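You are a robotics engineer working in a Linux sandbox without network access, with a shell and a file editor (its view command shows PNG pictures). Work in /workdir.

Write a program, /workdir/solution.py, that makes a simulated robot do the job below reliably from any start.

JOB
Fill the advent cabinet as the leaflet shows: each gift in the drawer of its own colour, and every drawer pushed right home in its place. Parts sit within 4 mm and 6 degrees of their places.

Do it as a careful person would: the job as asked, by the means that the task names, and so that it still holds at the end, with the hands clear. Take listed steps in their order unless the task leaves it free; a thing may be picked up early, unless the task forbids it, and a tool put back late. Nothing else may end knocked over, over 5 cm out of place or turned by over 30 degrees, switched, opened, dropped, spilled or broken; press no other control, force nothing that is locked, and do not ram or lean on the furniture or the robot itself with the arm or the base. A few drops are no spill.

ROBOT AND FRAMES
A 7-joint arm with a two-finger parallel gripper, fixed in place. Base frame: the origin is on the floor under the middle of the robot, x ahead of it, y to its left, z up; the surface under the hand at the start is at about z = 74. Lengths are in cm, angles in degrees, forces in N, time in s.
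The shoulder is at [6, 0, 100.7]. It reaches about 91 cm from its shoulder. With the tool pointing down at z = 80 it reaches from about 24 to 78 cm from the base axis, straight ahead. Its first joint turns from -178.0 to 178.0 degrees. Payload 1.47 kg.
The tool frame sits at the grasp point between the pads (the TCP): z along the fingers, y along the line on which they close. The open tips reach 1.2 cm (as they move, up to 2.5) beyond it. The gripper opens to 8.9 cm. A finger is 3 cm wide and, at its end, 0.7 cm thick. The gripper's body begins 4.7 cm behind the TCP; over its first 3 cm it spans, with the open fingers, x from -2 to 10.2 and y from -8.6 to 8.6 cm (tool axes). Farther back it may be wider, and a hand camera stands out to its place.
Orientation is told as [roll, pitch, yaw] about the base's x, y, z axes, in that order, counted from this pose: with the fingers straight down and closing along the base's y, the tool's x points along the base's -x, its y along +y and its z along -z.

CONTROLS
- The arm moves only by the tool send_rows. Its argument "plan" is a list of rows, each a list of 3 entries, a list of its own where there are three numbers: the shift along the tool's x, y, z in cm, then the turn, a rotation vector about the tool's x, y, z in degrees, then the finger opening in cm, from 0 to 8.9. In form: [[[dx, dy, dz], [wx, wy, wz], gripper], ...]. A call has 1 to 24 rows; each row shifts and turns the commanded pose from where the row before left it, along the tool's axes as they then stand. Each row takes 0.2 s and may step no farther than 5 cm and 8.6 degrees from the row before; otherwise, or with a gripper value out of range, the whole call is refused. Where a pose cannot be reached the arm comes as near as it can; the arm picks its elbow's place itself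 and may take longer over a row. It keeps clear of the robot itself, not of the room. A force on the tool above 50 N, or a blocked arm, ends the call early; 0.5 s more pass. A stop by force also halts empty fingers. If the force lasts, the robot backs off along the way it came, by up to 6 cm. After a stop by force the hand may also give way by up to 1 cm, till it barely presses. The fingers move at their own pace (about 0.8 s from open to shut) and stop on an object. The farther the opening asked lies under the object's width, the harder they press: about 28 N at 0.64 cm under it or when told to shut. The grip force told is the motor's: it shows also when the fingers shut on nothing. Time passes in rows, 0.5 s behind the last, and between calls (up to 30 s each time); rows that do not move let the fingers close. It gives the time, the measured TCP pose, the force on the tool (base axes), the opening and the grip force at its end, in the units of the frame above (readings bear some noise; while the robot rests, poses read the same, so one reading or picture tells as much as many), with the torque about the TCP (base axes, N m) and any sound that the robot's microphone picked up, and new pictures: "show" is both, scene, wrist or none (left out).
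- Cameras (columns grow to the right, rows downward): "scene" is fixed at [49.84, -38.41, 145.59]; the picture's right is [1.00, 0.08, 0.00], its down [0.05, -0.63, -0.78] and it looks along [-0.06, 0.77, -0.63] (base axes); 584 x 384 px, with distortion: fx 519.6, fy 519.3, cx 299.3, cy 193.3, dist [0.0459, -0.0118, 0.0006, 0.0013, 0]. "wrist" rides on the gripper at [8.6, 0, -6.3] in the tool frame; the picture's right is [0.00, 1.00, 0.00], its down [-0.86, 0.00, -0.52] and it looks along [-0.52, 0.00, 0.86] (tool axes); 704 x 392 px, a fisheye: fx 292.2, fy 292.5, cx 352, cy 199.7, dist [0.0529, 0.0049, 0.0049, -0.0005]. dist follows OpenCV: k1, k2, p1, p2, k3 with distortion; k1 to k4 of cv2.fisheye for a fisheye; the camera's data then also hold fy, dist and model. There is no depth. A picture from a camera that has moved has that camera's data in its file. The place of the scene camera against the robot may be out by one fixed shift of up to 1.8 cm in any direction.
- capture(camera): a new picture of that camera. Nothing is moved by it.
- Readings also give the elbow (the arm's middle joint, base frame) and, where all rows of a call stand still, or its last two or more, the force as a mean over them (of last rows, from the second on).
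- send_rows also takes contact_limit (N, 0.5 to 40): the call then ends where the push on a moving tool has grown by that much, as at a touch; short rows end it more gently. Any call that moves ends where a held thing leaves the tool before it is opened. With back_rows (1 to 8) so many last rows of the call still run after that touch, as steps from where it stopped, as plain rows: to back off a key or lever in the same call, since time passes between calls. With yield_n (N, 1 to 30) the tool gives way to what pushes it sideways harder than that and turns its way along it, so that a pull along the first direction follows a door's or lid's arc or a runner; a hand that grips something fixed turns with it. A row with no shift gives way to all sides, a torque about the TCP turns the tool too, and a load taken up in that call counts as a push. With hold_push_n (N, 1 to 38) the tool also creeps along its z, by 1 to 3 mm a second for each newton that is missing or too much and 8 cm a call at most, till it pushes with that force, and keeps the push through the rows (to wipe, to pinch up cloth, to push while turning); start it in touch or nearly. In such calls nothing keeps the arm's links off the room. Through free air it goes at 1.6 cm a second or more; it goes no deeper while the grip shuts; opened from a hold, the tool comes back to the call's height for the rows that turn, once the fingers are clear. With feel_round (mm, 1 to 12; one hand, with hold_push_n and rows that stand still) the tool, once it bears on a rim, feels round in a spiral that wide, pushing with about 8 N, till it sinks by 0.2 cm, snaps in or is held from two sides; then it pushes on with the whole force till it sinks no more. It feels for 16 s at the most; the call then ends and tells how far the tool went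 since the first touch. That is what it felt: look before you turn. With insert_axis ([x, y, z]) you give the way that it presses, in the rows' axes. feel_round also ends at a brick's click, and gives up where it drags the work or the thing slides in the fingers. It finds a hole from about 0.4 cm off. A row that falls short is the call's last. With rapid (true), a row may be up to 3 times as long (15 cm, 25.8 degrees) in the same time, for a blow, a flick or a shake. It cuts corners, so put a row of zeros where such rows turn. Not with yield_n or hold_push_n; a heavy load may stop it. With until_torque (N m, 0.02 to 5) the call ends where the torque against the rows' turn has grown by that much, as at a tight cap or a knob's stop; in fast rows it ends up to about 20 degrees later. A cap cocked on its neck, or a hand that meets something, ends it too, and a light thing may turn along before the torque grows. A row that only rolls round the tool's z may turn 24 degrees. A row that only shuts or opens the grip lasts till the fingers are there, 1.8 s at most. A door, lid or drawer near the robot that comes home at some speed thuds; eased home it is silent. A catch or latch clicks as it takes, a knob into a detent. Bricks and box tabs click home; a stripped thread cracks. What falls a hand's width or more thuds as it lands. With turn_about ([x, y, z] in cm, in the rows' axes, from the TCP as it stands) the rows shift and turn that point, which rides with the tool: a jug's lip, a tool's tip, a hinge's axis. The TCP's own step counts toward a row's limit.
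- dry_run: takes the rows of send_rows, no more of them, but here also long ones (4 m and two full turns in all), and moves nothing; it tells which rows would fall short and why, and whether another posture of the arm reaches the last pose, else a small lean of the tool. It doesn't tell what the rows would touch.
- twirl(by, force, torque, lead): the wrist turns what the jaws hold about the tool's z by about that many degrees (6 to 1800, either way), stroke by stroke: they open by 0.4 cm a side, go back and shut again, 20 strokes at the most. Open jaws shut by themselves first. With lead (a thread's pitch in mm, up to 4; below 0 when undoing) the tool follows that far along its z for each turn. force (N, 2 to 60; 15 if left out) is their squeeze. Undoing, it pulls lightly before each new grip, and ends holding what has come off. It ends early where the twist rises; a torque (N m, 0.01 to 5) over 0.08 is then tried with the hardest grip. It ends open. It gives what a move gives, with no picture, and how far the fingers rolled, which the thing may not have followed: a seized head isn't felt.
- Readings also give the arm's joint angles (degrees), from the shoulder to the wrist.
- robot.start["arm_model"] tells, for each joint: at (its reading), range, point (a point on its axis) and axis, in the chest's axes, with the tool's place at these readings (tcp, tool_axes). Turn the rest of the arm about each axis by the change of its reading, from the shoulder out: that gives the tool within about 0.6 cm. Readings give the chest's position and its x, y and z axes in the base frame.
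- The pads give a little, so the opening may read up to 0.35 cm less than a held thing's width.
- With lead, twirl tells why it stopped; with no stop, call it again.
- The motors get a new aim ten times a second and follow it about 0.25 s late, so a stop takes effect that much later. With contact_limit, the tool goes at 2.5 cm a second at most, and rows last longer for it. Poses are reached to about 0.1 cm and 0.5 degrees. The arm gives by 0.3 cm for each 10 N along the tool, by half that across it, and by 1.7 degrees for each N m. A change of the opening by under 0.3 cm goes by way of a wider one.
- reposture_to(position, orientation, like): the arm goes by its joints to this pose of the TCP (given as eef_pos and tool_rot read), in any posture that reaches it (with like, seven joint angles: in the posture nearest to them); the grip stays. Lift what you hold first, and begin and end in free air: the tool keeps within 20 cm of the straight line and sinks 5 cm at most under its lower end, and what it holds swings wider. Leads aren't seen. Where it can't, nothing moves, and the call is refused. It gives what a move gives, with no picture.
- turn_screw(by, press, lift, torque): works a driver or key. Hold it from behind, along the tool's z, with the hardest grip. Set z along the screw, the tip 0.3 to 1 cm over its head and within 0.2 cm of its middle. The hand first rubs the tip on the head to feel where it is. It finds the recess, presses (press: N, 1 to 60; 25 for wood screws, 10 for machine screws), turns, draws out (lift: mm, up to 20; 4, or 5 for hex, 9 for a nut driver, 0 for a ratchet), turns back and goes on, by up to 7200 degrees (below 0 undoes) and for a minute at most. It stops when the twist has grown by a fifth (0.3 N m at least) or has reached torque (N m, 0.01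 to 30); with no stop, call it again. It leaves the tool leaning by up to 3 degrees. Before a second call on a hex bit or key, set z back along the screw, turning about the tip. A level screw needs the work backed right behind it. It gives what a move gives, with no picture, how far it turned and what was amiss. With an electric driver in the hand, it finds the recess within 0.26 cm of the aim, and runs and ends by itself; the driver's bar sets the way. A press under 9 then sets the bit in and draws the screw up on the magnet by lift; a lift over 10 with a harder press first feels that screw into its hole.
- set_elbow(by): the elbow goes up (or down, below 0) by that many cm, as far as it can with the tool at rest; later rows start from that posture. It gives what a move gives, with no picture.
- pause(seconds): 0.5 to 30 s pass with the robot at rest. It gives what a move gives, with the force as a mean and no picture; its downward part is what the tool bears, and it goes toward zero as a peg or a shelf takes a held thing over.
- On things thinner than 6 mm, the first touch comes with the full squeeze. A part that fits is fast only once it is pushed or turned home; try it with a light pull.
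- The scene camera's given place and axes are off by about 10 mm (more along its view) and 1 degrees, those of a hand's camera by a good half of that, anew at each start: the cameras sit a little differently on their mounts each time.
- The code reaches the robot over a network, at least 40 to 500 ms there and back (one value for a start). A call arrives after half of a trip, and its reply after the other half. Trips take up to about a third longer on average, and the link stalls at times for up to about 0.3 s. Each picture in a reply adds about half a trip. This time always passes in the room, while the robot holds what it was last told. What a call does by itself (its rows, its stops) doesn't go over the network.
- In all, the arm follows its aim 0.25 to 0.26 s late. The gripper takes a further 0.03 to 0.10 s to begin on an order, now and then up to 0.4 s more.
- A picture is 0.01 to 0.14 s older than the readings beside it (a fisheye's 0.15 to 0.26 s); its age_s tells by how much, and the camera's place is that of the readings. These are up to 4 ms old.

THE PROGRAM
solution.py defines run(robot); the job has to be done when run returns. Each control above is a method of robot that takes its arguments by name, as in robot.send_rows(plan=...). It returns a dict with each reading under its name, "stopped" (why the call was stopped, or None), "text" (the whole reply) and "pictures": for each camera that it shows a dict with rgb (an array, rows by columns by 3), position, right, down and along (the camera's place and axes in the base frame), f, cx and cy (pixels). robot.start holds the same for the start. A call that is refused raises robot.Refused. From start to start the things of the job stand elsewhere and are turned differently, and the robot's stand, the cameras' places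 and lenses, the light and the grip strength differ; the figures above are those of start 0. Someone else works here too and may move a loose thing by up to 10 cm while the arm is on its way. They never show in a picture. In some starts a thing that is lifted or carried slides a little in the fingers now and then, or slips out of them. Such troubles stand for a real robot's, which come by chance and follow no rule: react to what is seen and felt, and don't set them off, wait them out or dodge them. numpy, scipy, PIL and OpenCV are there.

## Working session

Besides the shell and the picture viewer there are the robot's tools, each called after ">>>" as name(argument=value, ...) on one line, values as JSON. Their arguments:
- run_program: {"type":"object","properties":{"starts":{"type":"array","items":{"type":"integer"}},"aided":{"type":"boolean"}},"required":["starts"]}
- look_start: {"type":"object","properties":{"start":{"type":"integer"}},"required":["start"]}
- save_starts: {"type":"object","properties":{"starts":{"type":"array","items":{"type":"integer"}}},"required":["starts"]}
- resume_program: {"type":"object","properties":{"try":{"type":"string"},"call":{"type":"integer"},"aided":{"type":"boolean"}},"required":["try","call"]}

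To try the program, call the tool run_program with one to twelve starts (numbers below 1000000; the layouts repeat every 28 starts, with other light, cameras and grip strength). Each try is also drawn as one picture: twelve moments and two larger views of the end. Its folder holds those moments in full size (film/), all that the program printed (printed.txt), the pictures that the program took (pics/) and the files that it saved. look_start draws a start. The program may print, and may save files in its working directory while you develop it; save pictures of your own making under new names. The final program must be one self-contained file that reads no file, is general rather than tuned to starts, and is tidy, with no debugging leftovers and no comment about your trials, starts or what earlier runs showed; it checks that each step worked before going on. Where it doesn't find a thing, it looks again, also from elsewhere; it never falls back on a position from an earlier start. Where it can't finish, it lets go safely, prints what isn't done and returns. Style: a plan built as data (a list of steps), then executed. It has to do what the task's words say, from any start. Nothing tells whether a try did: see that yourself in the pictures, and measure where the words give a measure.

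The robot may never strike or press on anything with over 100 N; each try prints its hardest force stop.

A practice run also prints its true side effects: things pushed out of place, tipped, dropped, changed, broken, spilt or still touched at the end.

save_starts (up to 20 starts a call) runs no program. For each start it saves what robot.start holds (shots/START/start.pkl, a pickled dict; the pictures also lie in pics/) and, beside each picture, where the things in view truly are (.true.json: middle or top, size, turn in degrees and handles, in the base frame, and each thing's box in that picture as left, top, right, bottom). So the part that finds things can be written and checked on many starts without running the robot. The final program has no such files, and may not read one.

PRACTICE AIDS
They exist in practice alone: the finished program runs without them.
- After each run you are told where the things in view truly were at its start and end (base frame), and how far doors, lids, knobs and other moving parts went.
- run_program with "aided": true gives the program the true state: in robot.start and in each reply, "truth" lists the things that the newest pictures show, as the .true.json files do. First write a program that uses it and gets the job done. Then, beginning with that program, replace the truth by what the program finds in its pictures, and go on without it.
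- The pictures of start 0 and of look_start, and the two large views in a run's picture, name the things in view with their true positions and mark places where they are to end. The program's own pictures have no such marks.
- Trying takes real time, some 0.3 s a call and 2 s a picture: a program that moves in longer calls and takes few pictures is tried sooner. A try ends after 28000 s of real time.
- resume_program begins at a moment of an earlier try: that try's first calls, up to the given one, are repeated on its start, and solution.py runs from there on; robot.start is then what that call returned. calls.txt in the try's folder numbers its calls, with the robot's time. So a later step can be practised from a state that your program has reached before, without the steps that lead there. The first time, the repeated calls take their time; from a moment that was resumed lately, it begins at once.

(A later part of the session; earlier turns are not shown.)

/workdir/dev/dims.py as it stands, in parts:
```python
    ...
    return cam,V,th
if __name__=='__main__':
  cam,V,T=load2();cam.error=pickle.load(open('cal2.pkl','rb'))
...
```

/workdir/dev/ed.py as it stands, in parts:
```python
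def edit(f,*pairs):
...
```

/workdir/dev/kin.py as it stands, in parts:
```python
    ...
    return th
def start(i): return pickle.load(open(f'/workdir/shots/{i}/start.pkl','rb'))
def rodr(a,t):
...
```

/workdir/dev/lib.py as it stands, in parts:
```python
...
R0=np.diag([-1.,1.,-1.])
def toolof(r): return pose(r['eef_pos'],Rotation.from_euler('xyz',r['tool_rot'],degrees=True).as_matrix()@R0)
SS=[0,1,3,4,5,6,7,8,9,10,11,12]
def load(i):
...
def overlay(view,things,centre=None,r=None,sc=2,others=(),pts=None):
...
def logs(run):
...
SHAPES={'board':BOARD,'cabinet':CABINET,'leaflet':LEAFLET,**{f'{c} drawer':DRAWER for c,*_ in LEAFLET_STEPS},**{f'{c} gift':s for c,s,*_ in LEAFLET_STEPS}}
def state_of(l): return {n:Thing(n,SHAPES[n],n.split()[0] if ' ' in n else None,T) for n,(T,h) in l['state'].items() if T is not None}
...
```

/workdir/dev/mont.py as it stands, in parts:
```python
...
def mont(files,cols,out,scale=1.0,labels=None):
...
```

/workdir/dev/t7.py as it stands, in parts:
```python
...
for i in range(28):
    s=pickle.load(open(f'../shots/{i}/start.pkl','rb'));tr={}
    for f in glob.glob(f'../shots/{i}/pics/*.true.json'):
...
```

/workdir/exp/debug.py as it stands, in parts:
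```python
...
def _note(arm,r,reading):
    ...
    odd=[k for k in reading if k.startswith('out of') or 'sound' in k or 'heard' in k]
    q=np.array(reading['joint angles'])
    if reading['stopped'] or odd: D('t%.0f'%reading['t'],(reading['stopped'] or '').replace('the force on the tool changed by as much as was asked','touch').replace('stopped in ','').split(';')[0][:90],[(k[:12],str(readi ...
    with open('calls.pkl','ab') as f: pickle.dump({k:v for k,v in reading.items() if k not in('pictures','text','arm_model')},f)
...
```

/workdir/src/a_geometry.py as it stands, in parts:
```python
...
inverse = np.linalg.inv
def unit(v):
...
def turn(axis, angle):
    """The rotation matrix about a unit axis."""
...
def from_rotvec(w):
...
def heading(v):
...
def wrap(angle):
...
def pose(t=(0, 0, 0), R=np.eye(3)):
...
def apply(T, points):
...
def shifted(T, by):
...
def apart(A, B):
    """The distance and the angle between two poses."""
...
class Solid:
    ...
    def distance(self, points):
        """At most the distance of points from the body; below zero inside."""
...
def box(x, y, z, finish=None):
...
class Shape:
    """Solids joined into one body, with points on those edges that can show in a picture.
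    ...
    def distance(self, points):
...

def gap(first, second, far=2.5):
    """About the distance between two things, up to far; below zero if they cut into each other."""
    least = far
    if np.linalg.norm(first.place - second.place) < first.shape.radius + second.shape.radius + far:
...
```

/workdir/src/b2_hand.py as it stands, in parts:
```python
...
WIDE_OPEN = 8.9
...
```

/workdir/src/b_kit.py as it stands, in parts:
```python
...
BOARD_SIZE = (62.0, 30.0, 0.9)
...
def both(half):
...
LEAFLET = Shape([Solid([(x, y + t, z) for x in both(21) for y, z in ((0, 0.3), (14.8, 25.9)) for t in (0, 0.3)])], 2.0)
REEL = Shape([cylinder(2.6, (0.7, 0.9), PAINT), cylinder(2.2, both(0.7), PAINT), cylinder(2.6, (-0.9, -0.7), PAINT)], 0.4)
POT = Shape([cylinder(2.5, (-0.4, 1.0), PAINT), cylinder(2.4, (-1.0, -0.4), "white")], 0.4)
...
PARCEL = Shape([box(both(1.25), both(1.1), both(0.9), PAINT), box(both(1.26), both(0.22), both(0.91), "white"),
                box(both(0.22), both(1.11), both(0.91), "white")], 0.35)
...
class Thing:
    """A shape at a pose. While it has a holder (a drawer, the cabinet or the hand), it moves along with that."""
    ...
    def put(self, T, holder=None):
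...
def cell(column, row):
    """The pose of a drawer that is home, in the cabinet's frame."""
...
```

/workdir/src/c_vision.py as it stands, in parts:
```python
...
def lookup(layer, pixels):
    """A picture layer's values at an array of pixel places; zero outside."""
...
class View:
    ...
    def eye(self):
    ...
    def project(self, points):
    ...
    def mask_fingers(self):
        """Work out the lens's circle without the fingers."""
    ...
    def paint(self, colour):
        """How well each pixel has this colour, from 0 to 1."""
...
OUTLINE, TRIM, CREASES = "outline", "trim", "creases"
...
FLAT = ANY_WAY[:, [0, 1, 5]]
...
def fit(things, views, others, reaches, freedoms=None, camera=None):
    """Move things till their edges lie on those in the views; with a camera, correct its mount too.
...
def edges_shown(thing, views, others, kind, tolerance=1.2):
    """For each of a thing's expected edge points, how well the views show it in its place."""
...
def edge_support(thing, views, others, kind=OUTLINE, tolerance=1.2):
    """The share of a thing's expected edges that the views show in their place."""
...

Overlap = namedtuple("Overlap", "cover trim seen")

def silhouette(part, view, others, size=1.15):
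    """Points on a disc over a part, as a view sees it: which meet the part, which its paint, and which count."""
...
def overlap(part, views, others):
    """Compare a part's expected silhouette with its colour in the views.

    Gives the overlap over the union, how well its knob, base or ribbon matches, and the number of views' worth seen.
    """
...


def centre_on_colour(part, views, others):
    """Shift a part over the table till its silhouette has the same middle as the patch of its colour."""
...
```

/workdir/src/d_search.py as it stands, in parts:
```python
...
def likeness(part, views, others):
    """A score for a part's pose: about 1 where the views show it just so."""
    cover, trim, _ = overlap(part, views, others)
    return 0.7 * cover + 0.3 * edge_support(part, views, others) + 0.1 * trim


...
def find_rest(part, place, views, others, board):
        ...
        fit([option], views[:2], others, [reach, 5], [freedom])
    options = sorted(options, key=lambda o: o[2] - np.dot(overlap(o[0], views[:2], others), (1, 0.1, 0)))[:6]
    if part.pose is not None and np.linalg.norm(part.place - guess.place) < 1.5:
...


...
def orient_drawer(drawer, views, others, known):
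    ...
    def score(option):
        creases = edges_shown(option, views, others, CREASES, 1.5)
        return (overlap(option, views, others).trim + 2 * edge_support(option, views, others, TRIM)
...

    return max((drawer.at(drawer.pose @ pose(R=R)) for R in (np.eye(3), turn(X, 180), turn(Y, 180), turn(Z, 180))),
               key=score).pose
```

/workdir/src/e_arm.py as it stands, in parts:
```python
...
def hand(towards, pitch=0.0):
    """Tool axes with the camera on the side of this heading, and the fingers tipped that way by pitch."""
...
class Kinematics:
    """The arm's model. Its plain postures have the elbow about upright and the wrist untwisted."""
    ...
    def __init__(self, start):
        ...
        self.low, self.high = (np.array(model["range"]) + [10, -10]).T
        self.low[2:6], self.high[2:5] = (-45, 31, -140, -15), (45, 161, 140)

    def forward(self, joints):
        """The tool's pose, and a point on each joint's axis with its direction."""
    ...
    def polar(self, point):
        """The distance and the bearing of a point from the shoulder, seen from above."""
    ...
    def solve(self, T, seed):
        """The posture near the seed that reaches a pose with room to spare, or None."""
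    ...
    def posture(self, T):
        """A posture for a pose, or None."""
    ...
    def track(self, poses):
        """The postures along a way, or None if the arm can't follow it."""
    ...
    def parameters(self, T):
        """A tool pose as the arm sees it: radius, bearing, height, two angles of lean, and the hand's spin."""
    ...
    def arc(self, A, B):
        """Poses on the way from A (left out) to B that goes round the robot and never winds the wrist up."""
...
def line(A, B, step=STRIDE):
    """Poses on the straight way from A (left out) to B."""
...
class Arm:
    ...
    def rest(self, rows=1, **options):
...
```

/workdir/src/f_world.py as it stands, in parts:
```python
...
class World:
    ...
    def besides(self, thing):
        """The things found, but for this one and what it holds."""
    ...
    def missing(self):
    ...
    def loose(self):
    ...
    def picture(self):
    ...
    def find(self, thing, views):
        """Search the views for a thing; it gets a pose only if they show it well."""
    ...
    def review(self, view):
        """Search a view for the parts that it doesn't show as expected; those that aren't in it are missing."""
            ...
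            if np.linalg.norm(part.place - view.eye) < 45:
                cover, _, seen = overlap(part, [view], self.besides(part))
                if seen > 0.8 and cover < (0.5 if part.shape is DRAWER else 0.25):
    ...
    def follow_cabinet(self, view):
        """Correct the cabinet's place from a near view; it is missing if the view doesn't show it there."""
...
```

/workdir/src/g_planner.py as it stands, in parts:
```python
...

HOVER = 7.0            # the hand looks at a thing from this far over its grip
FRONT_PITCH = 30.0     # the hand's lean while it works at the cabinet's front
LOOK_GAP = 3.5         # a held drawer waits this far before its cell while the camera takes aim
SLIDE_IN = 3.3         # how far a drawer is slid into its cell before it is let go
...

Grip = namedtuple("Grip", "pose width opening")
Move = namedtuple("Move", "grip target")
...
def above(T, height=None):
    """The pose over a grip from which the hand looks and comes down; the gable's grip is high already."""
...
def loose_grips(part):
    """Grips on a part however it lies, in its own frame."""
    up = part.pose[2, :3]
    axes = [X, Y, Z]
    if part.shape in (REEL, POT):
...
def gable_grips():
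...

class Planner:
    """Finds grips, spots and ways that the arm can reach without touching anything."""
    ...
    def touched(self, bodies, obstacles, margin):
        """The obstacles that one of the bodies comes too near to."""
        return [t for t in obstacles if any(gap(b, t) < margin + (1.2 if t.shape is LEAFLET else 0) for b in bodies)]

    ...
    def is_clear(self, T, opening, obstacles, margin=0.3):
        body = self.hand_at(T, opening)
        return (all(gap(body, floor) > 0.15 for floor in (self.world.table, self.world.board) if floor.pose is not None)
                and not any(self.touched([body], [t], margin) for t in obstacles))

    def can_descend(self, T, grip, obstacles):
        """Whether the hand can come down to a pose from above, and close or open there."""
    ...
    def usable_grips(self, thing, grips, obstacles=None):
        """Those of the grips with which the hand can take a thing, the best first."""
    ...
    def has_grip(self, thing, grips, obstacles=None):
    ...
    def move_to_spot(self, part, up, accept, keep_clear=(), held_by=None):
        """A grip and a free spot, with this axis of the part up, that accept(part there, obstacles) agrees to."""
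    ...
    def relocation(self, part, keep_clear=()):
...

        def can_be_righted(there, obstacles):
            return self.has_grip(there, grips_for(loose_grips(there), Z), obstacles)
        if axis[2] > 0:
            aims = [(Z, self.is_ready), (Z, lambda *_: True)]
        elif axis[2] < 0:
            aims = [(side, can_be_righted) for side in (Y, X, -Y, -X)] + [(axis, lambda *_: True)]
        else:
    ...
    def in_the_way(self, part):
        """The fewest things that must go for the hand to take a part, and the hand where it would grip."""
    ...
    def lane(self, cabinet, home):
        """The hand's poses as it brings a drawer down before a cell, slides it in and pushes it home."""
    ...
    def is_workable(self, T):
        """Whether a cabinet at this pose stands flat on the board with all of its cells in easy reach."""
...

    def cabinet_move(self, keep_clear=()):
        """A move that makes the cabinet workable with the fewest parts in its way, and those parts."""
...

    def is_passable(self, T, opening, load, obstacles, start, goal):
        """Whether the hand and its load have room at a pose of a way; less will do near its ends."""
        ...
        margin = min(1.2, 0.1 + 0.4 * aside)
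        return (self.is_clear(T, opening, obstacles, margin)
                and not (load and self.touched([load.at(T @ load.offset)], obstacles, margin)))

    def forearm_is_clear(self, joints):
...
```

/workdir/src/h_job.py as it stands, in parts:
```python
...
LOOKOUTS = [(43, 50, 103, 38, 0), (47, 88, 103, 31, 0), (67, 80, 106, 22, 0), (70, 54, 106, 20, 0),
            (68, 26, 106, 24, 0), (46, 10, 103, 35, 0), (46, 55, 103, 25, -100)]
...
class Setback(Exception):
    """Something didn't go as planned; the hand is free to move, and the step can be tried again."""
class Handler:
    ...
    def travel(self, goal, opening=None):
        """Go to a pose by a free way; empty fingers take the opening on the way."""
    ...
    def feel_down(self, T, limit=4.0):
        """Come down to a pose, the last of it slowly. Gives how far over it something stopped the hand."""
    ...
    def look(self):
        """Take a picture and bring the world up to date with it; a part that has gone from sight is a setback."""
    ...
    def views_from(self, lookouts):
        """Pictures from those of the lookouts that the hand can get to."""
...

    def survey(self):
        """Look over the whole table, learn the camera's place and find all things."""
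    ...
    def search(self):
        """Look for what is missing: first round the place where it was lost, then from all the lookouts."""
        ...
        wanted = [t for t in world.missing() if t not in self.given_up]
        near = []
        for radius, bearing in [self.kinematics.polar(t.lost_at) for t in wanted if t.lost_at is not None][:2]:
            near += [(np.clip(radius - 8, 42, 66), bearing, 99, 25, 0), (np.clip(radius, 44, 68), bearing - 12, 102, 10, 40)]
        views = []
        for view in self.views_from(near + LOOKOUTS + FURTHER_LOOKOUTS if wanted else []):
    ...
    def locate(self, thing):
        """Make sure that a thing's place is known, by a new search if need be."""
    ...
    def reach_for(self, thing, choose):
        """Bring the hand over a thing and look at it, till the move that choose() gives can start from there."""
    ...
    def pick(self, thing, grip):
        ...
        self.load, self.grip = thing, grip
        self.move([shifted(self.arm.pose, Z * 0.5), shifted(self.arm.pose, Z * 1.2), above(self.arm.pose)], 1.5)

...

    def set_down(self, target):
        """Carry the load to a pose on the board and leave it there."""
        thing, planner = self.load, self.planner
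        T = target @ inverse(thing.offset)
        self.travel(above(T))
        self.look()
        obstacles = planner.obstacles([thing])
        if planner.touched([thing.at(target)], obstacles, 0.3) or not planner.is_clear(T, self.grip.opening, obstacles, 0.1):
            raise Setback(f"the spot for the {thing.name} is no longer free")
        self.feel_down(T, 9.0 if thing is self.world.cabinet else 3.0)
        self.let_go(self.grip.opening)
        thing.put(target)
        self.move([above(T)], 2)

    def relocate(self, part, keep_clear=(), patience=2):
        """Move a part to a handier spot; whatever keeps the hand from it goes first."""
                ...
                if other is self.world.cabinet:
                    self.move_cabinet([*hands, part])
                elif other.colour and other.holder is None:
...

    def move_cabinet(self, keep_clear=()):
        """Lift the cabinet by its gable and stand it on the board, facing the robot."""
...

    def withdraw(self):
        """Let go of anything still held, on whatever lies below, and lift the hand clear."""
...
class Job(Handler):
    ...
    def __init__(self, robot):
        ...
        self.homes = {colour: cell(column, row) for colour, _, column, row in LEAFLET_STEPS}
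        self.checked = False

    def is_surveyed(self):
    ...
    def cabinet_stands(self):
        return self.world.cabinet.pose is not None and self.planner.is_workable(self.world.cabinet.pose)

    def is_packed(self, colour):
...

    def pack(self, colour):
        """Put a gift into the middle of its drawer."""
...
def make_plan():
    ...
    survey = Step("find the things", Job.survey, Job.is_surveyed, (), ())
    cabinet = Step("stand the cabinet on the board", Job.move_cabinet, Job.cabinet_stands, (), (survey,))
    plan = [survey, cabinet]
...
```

```bash
cd /workdir/dev && cat > states.py <<'E'
from lib import *
for i in eval(sys.argv[1]):
    cam,V,T,tags=load(i);V=V[:6]
    class Rb: start=pickle.load(open(f'../shots/{i}/start.pkl','rb'))
    j=Job(Rb());j.world.camera=cam;j.views_from=lambda l:iter(V if l is LOOKOUTS else []);j.survey()
    pickle.dump({t.name:t.pose for t in j.world.things},open(f'state{i}.pkl','wb'));print(i,[t.name for t in j.world.missing()])
    if i==3:
        d=j.world.drawers['blue'];O=j.world.besides(d);V=sorted(V,key=lambda v:np.linalg.norm(v.eye-d.place))[:4]
        for R in (np.eye(3),turn(Z,180)):
            o=d.at(d.pose@pose(R=R));print(overlap(o,V,O),edge_support(o,V,O,TRIM),(edges_shown(o,V,O,CREASES,1.5)-.4).sum()/40)
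        mont([overlay(v,[d],d.place,50,3,O) for v in V],4,'t.png')
E
cat > fake.py <<'E'
"""Kinematic stand-in: the world model is the truth; tests reach, grips, routes and the plan's logic."""
from lib import *
import traceback
class Fake:
    class Refused(Exception): pass
    def __init__(s,i):
        s.start=pickle.load(open(f'/workdir/shots/{i}/start.pkl','rb'));s.K=Kinematics(s.start);s.T=toolof(s.start);s.q=np.array(s.start['joint angles'],float)
        s.op=8.9;s.t=0;s.calls=0;s.pics=0;s.job=None;s.worst=[]
    def reading(s,stopped=None):
        s.calls+=1;s.t+=0.8
        return {'t':s.t,'eef_pos':s.T[:3,3],'tool_rot':Rotation.from_matrix(s.T[:3,:3]@R0).as_euler('xyz',degrees=True),'opening':s.op,'joint angles':s.q.copy(),'stopped':stopped,'wrist_force':[0,0,0]}
    def ik(s):
        for _ in range(12):
            now,P,A=s.K.forward(s.q);e=np.r_[(s.T[:3,3]-now[:3,3])/30,0.5*np.cross(now[:3,:3].T,s.T[:3,:3].T).sum(0)]
            if np.abs(e).max()<1e-3: return
            J=np.vstack([np.cross(A,now[:3,3]-P).T/30,A.T]);s.q=np.clip(s.q+np.degrees(J.T@np.linalg.solve(J@J.T+1e-3*np.eye(6),e)),[-178,-116,-178,11,-178,-97,-178],[178,118,178,170,178,178,178])
        if np.abs(e).max()>1e-2: print('      SHORT',s.q.round(),s.K.parameters(s.T).round())
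    def send_rows(s,plan,show=None,contact_limit=None):
        assert 1<=len(plan)<=24
        for d,w,g in plan:
            assert np.linalg.norm(d)<=5 and np.linalg.norm(w)<=8.6
            s.T=s.T@pose(d,from_rotvec(w));s.t+=max(.2,np.linalg.norm(d)/2.5 if contact_limit else 0);s.ik()
        if g==0: s.op=s.job.width
        else: s.op=g
        return s.reading()
    def reposture_to(s,position,orientation,like):
        s.q=np.array(like);s.T=pose(position,Rotation.from_euler('xyz',orientation,degrees=True).as_matrix()@R0);s.t+=1.5;s.rep=getattr(s,'rep',0)+1;return s.reading()
def play(i,state=None,verbose=False):
    R=Fake(i);S=state or pickle.load(open(f'/workdir/dev/state{i}.pkl','rb'));picks=[];ev=[]
    class J(Job):
        def __init__(s,r):
            super().__init__(r);r.job=s;w=s.world
            def pic(): r.pics+=1;s.arm.rest();return None
            w.picture=pic;w.review=lambda v:None;w.find=lambda t,v:t.pose is not None;w.calibrate=lambda*a:None
            w.follow_cabinet=lambda v:None;w.follow_load=lambda l,v:(0,0);w.follow_drawer=lambda d,v:True;w.see_gift=lambda*a:None
        def pick(s,t,g):
            s.width=g.width;picks.append(t.name)
            if verbose: print('   pick',t.name,s.kinematics.parameters(t.pose@g.pose).round(),'t %.0f'%R.t)
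            super().pick(t,g)
    def survey(s):
        for v in s.views_from(LOOKOUTS): pass
        for t in s.world.things: t.pose=S[t.name]
    G=globals();import lib
    oj,os_=lib.Job,lib.Job.survey;lib.Job.survey=survey
    lib.Job=J;lib.print=lambda m:(ev.append(m),verbose and print(m))
    t0=time.process_time()
    try: lib.run(R)
    except Exception: traceback.print_exc()
    finally: lib.Job=oj;oj.survey=os_
    extra=Counter(picks);extra.subtract({n:1 for n in SHAPES if ' ' in n})
    print(i,ev[-1][:150],'| t %.0f calls %d pics %d rep %d cpu %.0f'%(R.t,R.calls,R.pics,getattr(R,'rep',0),time.process_time()-t0),'extra',{k:v for k,v in extra.items() if v>0},dict(Counter(e.strip() for e in ev if e[0]==' ')),flush=True)
    return R
if __name__=='__main__':
    for i in eval(sys.argv[1]): play(i,verbose=len(sys.argv)>2)
E
export OMP_NUM_THREADS=1 OPENBLAS_NUM_THREADS=1
python - <<'E'
from lib import *
S=state_of(logs('009_start2')[21]);L=logs('009_start2');S['pink gift']=state_of(L[89])['pink gift'];S['orange gift']=state_of(L[22])['orange gift']
pickle.dump({n:t.pose for n,t in S.items()},open('state2.pkl','wb'))
E
(python states.py 'SS[:6]' > a.txt 2>&1 & python states.py 'SS[6:]' > b.txt 2>&1; wait); cat a.txt b.txt; timeout 300 python fake.py [2] v
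```

```text
0 []
1 []
3 []
Overlap(cover=np.float64(0.8827958746885031), trim=np.float64(0.1504861392187645), seen=np.float64(2.637795275590551)) 0.5862981496693611 1.9970071753706313
Overlap(cover=np.float64(0.883620024025626), trim=np.float64(0.10842429609510952), seen=np.float64(2.618705035971223)) 0.5100526466382697 2.0604462762527023
4 []
5 []
6 []
7 []
8 []
9 []
10 []
11 []
12 []
find the things
put the red gift into its drawer
   pick red gift [ 44.  70.  78.   0.   0. -66.] t 42
slide the red drawer into its cell
   pick red drawer [ 60.  74.  78. -14. -26. -29.] t 71
push the red drawer home
put the green gift into its drawer
   pick green drawer [41. 38. 79.  0. -0. -1.] t 107
  there is no spot for the cabinet
put the green gift into its drawer
  there is no spot for the cabinet
put the green gift into its drawer
  there is no spot for the cabinet
put the green gift into its drawer
  there is no spot for the cabinet
put the green gift into its drawer
  there is no spot for the cabinet
put the green gift into its drawer
  there is no spot for the cabinet
put the green gift into its drawer
  there is no spot for the cabinet
put the green gift into its drawer
  there is no spot for the cabinet
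put the yellow gift into its drawer
   pick yellow drawer [ 60.  25.  79.  10.  -4. -24.] t 137
   pick yellow gift [ 51.  61.  79.   0.   0. -88.] t 163
slide the yellow drawer into its cell
   pick yellow drawer [ 53.  25.  78.  25.  16. 123.] t 191
push the yellow drawer home
put the blue gift into its drawer
   pick blue drawer [56. 89. 79.  0. -0. 80.] t 239
   pick blue gift [ 43.  48.  79.   0.   0. -27.] t 264
slide the blue drawer into its cell
   pick blue drawer [ 52.  87.  78.  -0. -30.  -0.] t 292
push the blue drawer home
put the pink gift into its drawer
   pick pink gift [ 40.  77.  78. -19. -24. -31.] t 334
   pick pink gift [ 49.  64.  78.   0.   0. -90.] t 359
slide the pink drawer into its cell
   pick pink drawer [  43.   28.   78.  -27.   14. -118.] t 387
push the pink drawer home
put the teal gift into its drawer
   pick teal gift [ 71.  82.  77.  26. -16.  59.] t 440
   pick teal gift [57. 86. 79.  0.  0. 60.] t 471
slide the teal drawer into its cell
   pick teal drawer [ 64.  80.  78. -18. -24. -36.] t 497
push the teal drawer home
put the orange gift into its drawer
   pick orange gift [  48.   46.   79.    0.    0. -163.] t 545
slide the orange drawer into its cell
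   pick orange drawer [50. 73. 78. 29. -9. 73.] t 578
push the orange drawer home
put the purple gift into its drawer
   pick purple drawer [ 59.  36.  79.   0.  -0. -83.] t 622
   pick purple gift [ 51.  55.  78.   0.   0. 156.] t 655
slide the purple drawer into its cell
   pick purple drawer [ 56.  33.  78.  -0. -30.   0.] t 684
push the purple drawer home
check the cabinet
Not done: put the green gift into its drawer; slide the green drawer into its cell; push the green drawer home
2 Not done: put the green gift into its drawer; slide the green drawer into its cell; push the green drawer home | t 734 calls 376 pics 60 rep 1 cpu 54 extra {'yellow drawer': 1, 'blue drawer': 1, 'pink gift': 1, 'teal gift': 1, 'purple drawer': 1} {'there is no spot for the cabinet': 8}
```

View /workdir/dev/t.png

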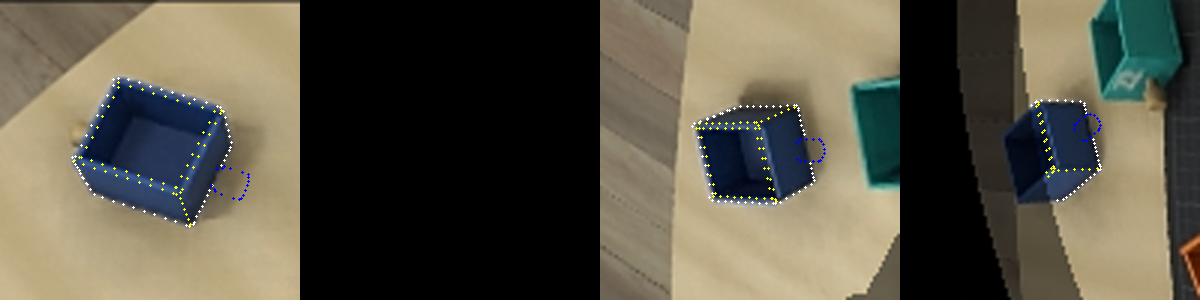

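```bash
cd /workdir/dev && export OMP_NUM_THREADS=1 OPENBLAS_NUM_THREADS=1 && cat > t10.py <<'E'
from lib import *
F=[]
def feats(d,V,O):
    out=[]
    for R in (np.eye(3),turn(Z,180),turn(X,180),turn(Y,180)):
        o=d.at(d.pose@pose(R=R));pt=wd=ar=0
        for v in V:
            P,hit,painted,free=silhouette(o,v,O);m=free&hit&~painted;px=v.project(P);w=(30/np.linalg.norm(o.place-v.eye))**2
            pt+=w*lookup(v.paint(o.colour),px)[m].sum();wd+=w*lookup(v.paint('wood'),px)[m].sum();ar+=w*m.sum()
        e=edges_shown(o,V,O,TRIM);c=edges_shown(o,V,O,CREASES,1.5)
        out.append([wd/(ar+10),pt/(ar+10),ar/(ar+10),e.sum()/(len(e)+5),(e**2-.35).sum()/(10*len(V)),(c-.4).sum()/(10*len(V)),(c**2-.3).sum()/(10*len(V))])
    return out
for i in SS:
    cam,V,T,tags=load(i);S=pickle.load(open(f'state{i}.pkl','rb'));th={n:Thing(n,SHAPES[n],n.split()[0] if ' ' in n else None,P) for n,P in S.items()}
    D=[t for n,t in th.items() if 'drawer' in n and t.tilt<1];fit(D,V[:6],[],[12,8,5,3],[FLAT]*len(D),cam)
    for v in V:v.mask_fingers()
    O=[t for n,t in th.items() if n!='board']
    for n,d in th.items():
        if 'drawer' not in n or n not in T: continue
        if abs(wrap(heading(d.pose[:3,0])-T[n]['yaw']))>90: d.pose=d.pose@pose(R=turn(Z,180))
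        near=sorted(V[:6],key=lambda v:np.linalg.norm(v.eye-d.place)/(overlap(d,[v],O).seen+1e-3))[:4]
        F.append(('survey',i,n,feats(d,near,O)))
        for k,v in enumerate(V):
            if np.linalg.norm(v.eye-d.place)<32 and overlap(d,[v],O).seen>.85 and unit(v.eye-d.place)[2]>.8:
                o=d.at(d.pose);fit([o],[v],O,[5,3],[FLAT]);F.append(('single',i,n,feats(o,[v],O)))
pickle.dump(F,open('F.pkl','wb'))
E
cat > t11.py <<'E'
from fake import *
S=pickle.load(open('state2.pkl','rb'));R=Fake(2);j=Job(R)
for t in j.world.things:t.pose=S[t.name]
P=j.planner;g=j.world.gifts['green'];c=j.world.cabinet
print(g.place,apply(inverse(c.pose),g.place),apply(inverse(j.world.leaflet.pose),g.place),j.kinematics.polar(g.place),apply(inverse(j.world.board.pose),[c.place,g.place]))
for ob in ([],[c],[j.world.leaflet],[c,j.world.leaflet]): print([o.name for o in ob],len(list(P.usable_grips(g,loose_grips(g),ob))))
th,hands=P.in_the_way(g);print([t.name for t in th],j.kinematics.parameters(hands[0].pose))
print(len(list(P.usable_grips(c,gable_grips(),[j.world.leaflet]))))
E
python t10.py & python t11.py; wait; python - <<'E'
import pickle,numpy as np
np.set_printoptions(precision=2,suppress=True,linewidth=170)
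F=pickle.load(open('F.pkl','rb'))
for name,w in dict(old=[1,-1,0,2,0,1,0],new=[1,-3,-.5,0,1,0,.5],new2=[1,-4,-.5,0,2,0,.5],new3=[1.5,-4,-.7,0,1.5,0,.3]).items():
  for kind in ('survey','single'):
    A=np.array([f[3] for f in F if f[0]==kind])@w;m=A[:,:1]-A[:,1:]
    print(name,kind,len(A),'flip',np.sort(m[:,0])[:6],'med %.2f'%np.median(m[:,0]),'over',np.sort(m[:,1:].min(1))[:4],'med %.2f'%np.median(m[:,1:].min(1)))
E
```

```text
[51.36 51.94 74.9 ] [ 6.46 12.46 -0.04] [-27.64  -3.91   0.9 ] (np.float64(68.98321842487242), np.float64(48.85910739885026)) [[  0.02  -6.17   0.9 ]
 [ -6.43 -18.64   0.9 ]]
[] 33
['cabinet'] 0
['leaflet'] 32
['cabinet', 'leaflet'] 0
['cabinet'] [68.98 48.86 77.09  0.   -0.   76.77]
6
old survey 96 flip [-0.06  0.31  0.52  0.56  0.58  0.61] med 1.20 over [0.72 0.79 0.86 0.89] med 1.67
old single 60 flip [0.05 0.14 0.37 0.38 0.41 0.42] med 1.15 over [0.78 0.79 0.95 0.98] med 1.92
new survey 96 flip [0.23 0.27 0.27 0.3  0.32 0.37] med 1.06 over [0.37 0.53 0.54 0.55] med 1.15
new single 60 flip [0.15 0.29 0.34 0.34 0.37 0.38] med 1.00 over [0.61 0.61 0.64 0.65] med 1.35
new2 survey 96 flip [0.32 0.44 0.45 0.64 0.69 0.7 ] med 1.59 over [0.44 0.62 0.69 0.72] med 1.50
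new2 single 60 flip [0.55 0.6  0.62 0.64 0.67 0.74] med 1.42 over [0.68 0.81 0.84 0.88] med 1.73
new3 survey 96 flip [0.33 0.35 0.41 0.49 0.56 0.56] med 1.49 over [0.27 0.43 0.43 0.44] med 1.20
new3 single 60 flip [0.46 0.55 0.66 0.67 0.69 0.72] med 1.31 over [0.39 0.5  0.59 0.61] med 1.24
```

```bash
cd /workdir/dev && export OMP_NUM_THREADS=1 OPENBLAS_NUM_THREADS=1 && cat >> t11.py <<'E'
board=j.world.board.pose@pose(R=turn(Z,180))
for y in (6,3,0,-3):
    row=[]
    for x in range(-18,19,3):
        T=board@pose((x,y,.9));th=c.at(T)
        row.append('%s%s%s%2.0f'%('W' if P.is_workable(T) else '-','k' if P.touched([th],hands+[g],1.5) else ' ','L' if P.touched([th],[j.world.leaflet],1.5) else ' ',j.kinematics.polar(T[:3,3])[0]))
    print(y,row)
T=board@pose((0,3,.9))
for way in (P.lane(T,cell(3,0)),P.lane(T,cell(3,1))):
  for w in way:
    j.kinematics.high[3]=175;print(j.kinematics.parameters(w).round(),j.kinematics.posture(w))
print(R.start['arm_model']['range'],R.start['arm_model']['point'],R.start['arm_model']['at'])
E
python t11.py | tail -15; python - <<'E'
import pickle,numpy as np
np.set_printoptions(precision=2,suppress=True,linewidth=170)
F=pickle.load(open('F.pkl','rb'))
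for name,w in dict(a=[1.5,-1.5,0,0,2,0,.5],b=[1,-1,0,0,2,0,.5],c=[2,-2,0,0,2,0,.5],d=[1,-2,0,0,2,0,.5]).items():
  for kind in ('survey','single'):
    A=np.array([f[3] for f in F if f[0]==kind])@w;m=A[:,:1]-A[:,1:]
    print(name,kind,len(A),'flip',np.sort(m[:,0])[:6],'med %.2f'%np.median(m[:,0]),'over',np.sort(m[:,1:].min(1))[:4],'med %.2f'%np.median(m[:,1:].min(1)))
E
```

```text
6 ['W L63', 'W L62', 'W L61', 'WkL60', 'WkL59', 'WkL58', 'WkL57', 'WkL57', 'WkL56', 'WkL56', 'WkL56', 'WkL56', 'WkL57']
3 ['W L61', 'W L59', 'W L58', 'W L57', 'W L56', 'W L55', 'W L54', 'W L54', 'W L53', 'W L53', 'W L53', 'W L53', 'W L54']
0 ['W L58', 'W L57', 'W L55', 'W L54', 'W L53', 'W L52', '- L51', '- L51', '- L50', '- L50', 'W L50', '- L50', '- L51']
-3 ['W L55', 'W L54', 'W L53', '- L51', '- L50', '- L49', '- L48', '- L48', '- L47', '- L47', '- L47', '- L47', '- L48']
[ 44.  49.  86.  -2. -30.  -4.] [ 39.37  -4.98   3.9  156.82 -31.82  -2.16  30.48]
[ 44.  49.  82.  -2. -30.  -4.] [ 45.36   4.94  14.05 155.88  39.72 -12.87 -27.07]
[ 47.  49.  82.  -2. -30.  -4.] [ 56.63   8.85   1.61 149.85  40.42 -10.52 -28.54]
[ 51.  48.  82.  -2. -30.  -4.] [ 54.03  13.89 -13.95 140.48 -51.72  -6.48  49.29]
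[ 51.  48.  82.  -2. -30.  -3.] [ 52.28  13.82 -11.76 140.29 -49.24  -5.89  46.9 ]
[ 44.  49.  90.  -2. -30.  -4.] [ 47.56 -13.5    0.32 156.68 -11.49   7.    13.95]
[ 44.  49.  86.  -2. -30.  -4.] [ 40.63  -5.58   3.26 157.05 -28.88  -1.69  28.07]
[ 47.  49.  86.  -2. -30.  -4.] [ 42.94  -0.49   1.26 151.23 -27.98  -0.83  27.31]
[ 51.  48.  86.  -2. -30.  -4.] [ 45.85   5.38  -0.45 144.1  -21.65   0.56  22.04]
[ 51.  48.  86.  -2. -30.  -3.] [ 46.12   5.56  -0.46 143.56 -20.24   0.95  20.85]
[[-175.0, 175.0], [-116.0, 118.0], [-175.0, 175.0], [-3.0, 181.0], [-175.0, 175.0], [-95.0, 178.0], [-175.0, 175.0]] [[6.0, 0.0, 0.0], [6.0, 0.0, 0.0], [1.96, -3.66, 28.79], [6.19, -0.71, 29.76], [34.7, 19.22, 34.52], [34.7, 19.22, 34.52], [40.91, 23.6, 24.82]] [42.17, -10.73, -7.16, 105.6, -1.34, 85.06, -144.75]
a survey 96 flip [-0.21  0.4   0.52  0.62  0.73  0.75] med 1.70 over [0.57 0.58 0.59 0.6 ] med 1.50
a single 60 flip [0.24 0.51 0.56 0.66 0.87 0.92] med 1.79 over [0.34 0.61 0.62 0.68] med 1.66
b survey 96 flip [-0.19  0.33  0.5   0.55  0.6   0.64] med 1.52 over [0.5  0.56 0.57 0.58] med 1.40
b single 60 flip [0.21 0.55 0.67 0.69 0.72 0.73] med 1.55 over [0.53 0.59 0.65 0.68] med 1.61
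c survey 96 flip [-0.23  0.47  0.55  0.7   0.76  0.86] med 1.87 over [0.52 0.55 0.57 0.69] med 1.62
c single 60 flip [0.28 0.33 0.44 0.78 0.81 0.94] med 1.93 over [0.09 0.48 0.56 0.7 ] med 1.73
d survey 96 flip [-0.08  0.38  0.5   0.61  0.63  0.71] med 1.57 over [0.53 0.57 0.58 0.63] med 1.45
d single 60 flip [0.28 0.55 0.68 0.7  0.79 0.79] med 1.55 over [0.57 0.59 0.69 0.71] med 1.65
```

```bash
cd /workdir/dev && export OMP_NUM_THREADS=1 OPENBLAS_NUM_THREADS=1 && python - <<'E'
from ed import edit
edit('c_vision.py',
'"cover trim seen"','"cover trim stray seen"',
('    Gives the overlap over the union','def centre_on_colour'),'''    Gives the overlap over the union; how much of its knob, base or ribbon has the colour of that, less a half,
    and how much the part's own instead; and the number of views' worth seen.
    """
    common = union = trim = stray = trim_area = seen = 0
    for view in views:
        points, hit, painted, free = silhouette(part, view, others)
        pixels = view.project(points)
        paint = lookup(view.paint(part.colour), pixels)
        weight = (30 / np.linalg.norm(part.place - view.eye)) ** 2
        common += weight * (paint * painted)[free].sum()
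        union += weight * np.maximum(paint * (painted | ~hit | (part.shape is not PARCEL)), painted)[free].sum()
        seen += (painted & free).sum() / max(1, painted.sum())
        trimmed = free & hit & ~painted
        if trimmed.any():
            trim += weight * (lookup(view.paint(part.shape.solids[-1].finish), pixels[trimmed]) - 0.5).sum()
            stray += weight * paint[trimmed].sum()
            trim_area += weight * trimmed.sum()
    return Overlap(common / (union + 1), trim / (trim_area + 10), stray / (trim_area + 10), seen)


''')
edit('d_search.py',
'''    cover, trim, _ = overlap(part, views, others)
    return 0.7 * cover + 0.3 * edge_support(part, views, others) + 0.1 * trim''','''    cover, trim, stray, _ = overlap(part, views, others)
    return 0.7 * cover + 0.3 * edge_support(part, views, others) + 0.1 * (trim - stray)''',
'(1, 0.1, 0)','(1, 0.1, -0.1, 0)',
('        creases = edges_shown(option','    return max((drawer.at'),'''        _, trim, stray, _ = overlap(option, views, others)
        knob, creases = (edges_shown(option, views, others, kind, 1.4) ** 2 - 0.33 for kind in (TRIM, CREASES))
        return (trim - 4 * stray + (0.2 * knob.sum() + 0.05 * creases.sum()) / len(views)
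                + 0.3 * (option.tilt < 45) + 0.3 * (known is not None and apart(option.pose, known)[1] < 20))

''')
edit('f_world.py','cover, _, seen = overlap(part, [view], self.besides(part))','cover, _, _, seen = overlap(part, [view], self.besides(part))')
edit('a_geometry.py',
('def gap(first','    least = far'),'''def is_near(first, second, margin):
    """Whether two things cut into each other or leave less than about this gap."""
''',
('    least = far',None),'''    if np.linalg.norm(first.place - second.place) < first.shape.radius + second.shape.radius + margin:
        for a, b in ((first, second), (second, first)):
            points = apply(inverse(a.pose) @ b.pose, b.shape.points)
            points = points[((points > a.shape.low - margin) & (points < a.shape.high + margin)).all(1)]
            if len(points) and a.shape.distance(points).min() < margin:
                return True
    return False


''')
edit('e_arm.py','(-45, 31, -140, -15)','(-45, 31, -140, -30)')
edit('g_planner.py',
'any(gap(b, t) < margin + (1.2 if t.shape is LEAFLET else 0) for b in bodies)','any(is_near(b, t, margin + 1.2 * (t.shape is LEAFLET)) for b in bodies)',
('        return (all(gap(body, floor)','    def can_descend'),'''        floors = [t for t in (self.world.table, self.world.board) if t.pose is not None]
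        return not self.touched([body], floors, 0.15) and not any(self.touched([body], [t], margin) for t in obstacles)

''',
('    def cabinet_move(','    def is_passable'),'''    def shut_in(self, cabinet):
        """The loose parts that a cabinet keeps the hand from."""
        leaflet = [t for t in self.obstacles() if t.shape is LEAFLET]
        return [part for part in self.touched([cabinet], self.world.loose(), 9)
                if not self.has_grip(part, loose_grips(part), [cabinet, *leaflet])
                and self.has_grip(part, loose_grips(part), leaflet)]

    def cabinet_move(self, stuck=(), held_by=None):
        """A move that makes the cabinet workable, and the few parts that must go first; none of them is stuck."""
        cabinet, board = self.world.cabinet, self.world.board.pose
        if board[:2, 1] @ (board[:2, 3] - self.kinematics.shoulder[:2]) < 0:
            board = board @ pose(R=turn(Z, 180))
        fixed = [t for t in self.obstacles([cabinet]) if t.shape is LEAFLET]
        grips = [held_by] if held_by else list(self.usable_grips(cabinet, gable_grips(), fixed))
        options = []
        for x, y in itertools.product(range(-18, 19, 3), (6.5, 4, 1.5)):
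            there = cabinet.at(board @ pose((x, y, BOARD_SIZE[2])))
            crowd = self.touched([there], self.world.loose(), 2.0)
            if not self.touched([there], fixed, 1.5) and not set(crowd) & set(stuck):
                options.append((len(crowd) + abs(x) / 9 + (6.5 - y) / 4, there, crowd))
        for _, there, crowd in sorted(options, key=lambda o: o[0]):
            grip = next((g for g in grips if self.can_descend(there.pose @ g.pose, g, fixed)), None)
            if grip and self.is_workable(there.pose):
                crowd += [part for part in self.shut_in(there) if part not in crowd]
                if not set(crowd) & set(stuck):
                    return Move(grip, there.pose), crowd
        return None, []

    def route(self, goal, opening, load=None):
        """The lowest free way to a pose, as legs: straight up, across, and up or down. None if there is none."""
        start, obstacles = self.world.arm.pose, self.obstacles([load] if load else [])
        lowest = start[2, 3] if load else max(start[2, 3], goal[2, 3])
        for height in lowest + np.r_[0:8:1.5, 9:max(10, 112 - lowest):3]:
            A, B = (shifted(T, Z * (height - T[2, 3])) for T in (start, goal))
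            legs = [line(start, A), self.kinematics.arc(A, B), line(B, goal)]
            way = [T for leg in legs for T in leg if apart(T, start)[0] + apart(T, start)[1] / 5 > 0.8] or [goal]
            if all(self.is_passable(T, opening, load, obstacles, start, goal) for T in way):
                postures = self.kinematics.track(way)
                if postures and all(self.forearm_is_clear(q) for q in postures[::2]):
                    return legs
        return None

''',
'''        return (self.is_clear(T, opening, obstacles, margin)
                and not (load and self.touched([load.at(T @ load.offset)], obstacles, margin)))''',
'''        if load and self.touched([load.at(T @ load.offset)], [*obstacles, self.world.board], margin):
            return False
        return self.is_clear(T, opening, obstacles, margin)''',
'''HOVER = 7.0            # the hand looks at a thing from this far over its grip
''','''HOVER = 7.0            # the hand looks at a thing from this far over its grip
LIFT = 1.8             # a thing is lifted this far, and higher only where its way needs it
''')
edit('h_job.py',
'''self.move([shifted(self.arm.pose, Z * 0.5), shifted(self.arm.pose, Z * 1.2), above(self.arm.pose)], 1.5)''','''self.move([shifted(self.arm.pose, Z * LIFT)], 0.6)''',
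('    def set_down(','    def relocate('),'''    def set_down(self, target):
        """Carry the load to a pose on the board and leave it there."""
        thing = self.load
        T = target @ inverse(thing.offset)
        self.travel(above(T, LIFT + 2 * (thing is not self.world.cabinet)))
        if self.feel_down(shifted(T, -0.1 * Z), 9.0 if thing is self.world.cabinet else 3.0) > 1.2:
            self.move([above(T)], 1)
            raise Setback(f"the spot for the {thing.name} is no longer free")
        self.let_go(self.grip.opening)
        thing.put(target)
        self.move([above(T)], 2)

''',
'self.move_cabinet([*hands, part])','self.move_cabinet([part])',
('    def move_cabinet(','    def withdraw'),'''    def move_cabinet(self, stuck):
        """Lift the cabinet by its gable and stand it on the board, facing the robot and clear of the stuck parts."""
        cabinet = self.world.cabinet
        move, crowd = self.planner.cabinet_move(stuck)
        if move is None:
            raise Setback("there is no spot for the cabinet")
        room = Thing("room", CABINET_ROOM, T=move.target)
        for part in crowd:
            self.relocate(part, [room], 1)
        self.reach_for(cabinet, lambda: move)
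        self.pick(cabinet, move.grip)
        self.set_down(move.target)
        self.see_cabinet()

    def see_cabinet(self):
        """Look at the cabinet's front from a little way off."""
        cabinet = self.world.cabinet
        self.travel(cabinet.pose @ pose((0, -9, 19), hand(90, 45)), WIDE_OPEN)
        self.world.follow_cabinet(self.look())
        if cabinet.pose is None:
            raise Setback("the cabinet is no longer where it was")

    def put_load_down(self):
        """Leave what is held at a free spot, the same way up."""
        load, planner = self.load, self.planner
        grip = self.grip._replace(pose=inverse(load.offset))
        if load is self.world.cabinet:
            move, _ = planner.cabinet_move(self.world.loose(), grip)
        else:
            move = (planner.move_to_spot(load, upward_axis(load), planner.is_ready, held_by=grip)
                    or planner.move_to_spot(load, upward_axis(load), anywhere, held_by=grip))
        if move is None:
            raise Setback(f"there is no spot for the {load.name}")
        self.set_down(move.target)

    def regroup(self):
        """After a setback: put down what is held, look round the hand's place, and find what is missing."""
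        world = self.world
        if world.board.pose is None:
            return
        if self.load:
            world.review(world.picture())
            self.put_load_down()
        for view in self.views_from(self.lookouts_over(self.arm.pose[:3, 3])[:1]):
            world.review(view)
            for part in world.missing():
                if part.colour:
                    world.find(part, [view])
        self.search()

''',
'''        near = []
        for radius, bearing in [self.kinematics.polar(t.lost_at) for t in wanted if t.lost_at is not None][:2]:
            near += [(np.clip(radius - 8, 42, 66), bearing, 99, 25, 0), (np.clip(radius, 44, 68), bearing - 12, 102, 10, 40)]
''','''        near = [at for t in wanted[:2] if t.lost_at is not None for at in self.lookouts_over(t.lost_at)[::-1]]
''',
'''    def survey(self):''','''    def lookouts_over(self, place):
        radius, bearing = self.kinematics.polar(place)
        return [(np.clip(radius - 6, 42, 66), bearing, 99, 25, 0), (np.clip(radius, 44, 68), bearing - 12, 102, 10, 40)]

    def survey(self):''',
'''        self.checked = False
''','''        self.stand, self.checked = None, False
''',
'''        return self.world.cabinet.pose is not None and self.planner.is_workable(self.world.cabinet.pose)
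''','''        now = self.world.cabinet.pose
        return now is not None and self.stand is not None and max(apart(now, self.stand)) < 2
''',
'''    def pack(self, colour):''','''    def stand_cabinet(self):
        """See to it that the cabinet stands where its cells can be reached, and shuts no part in."""
        cabinet = self.world.cabinet
        self.locate(cabinet)
        stuck = self.planner.shut_in(cabinet)
        if stuck or not self.planner.is_workable(cabinet.pose):
            self.move_cabinet(stuck)
        if self.planner.is_workable(cabinet.pose):
            self.stand = cabinet.pose

    def pack(self, colour):''',
'Job.move_cabinet, Job','Job.stand_cabinet, Job')
edit('g_planner.py',
('        up = part.pose[2, :3]\n        axis = np.eye(3)','        def can_be_righted'),'''        axis = upward_axis(part)

''',
'''(Z, lambda *_: True)]''','(Z, anywhere)]','''[(axis, lambda *_: True)]''','[(axis, anywhere)]',
'''class Planner:''','''def upward_axis(part):
    """The axis of a part that would point up if it lay level."""
    up = part.pose[2, :3]
    if part.shape in (REEL, POT) and abs(up[2]) < 0.7:
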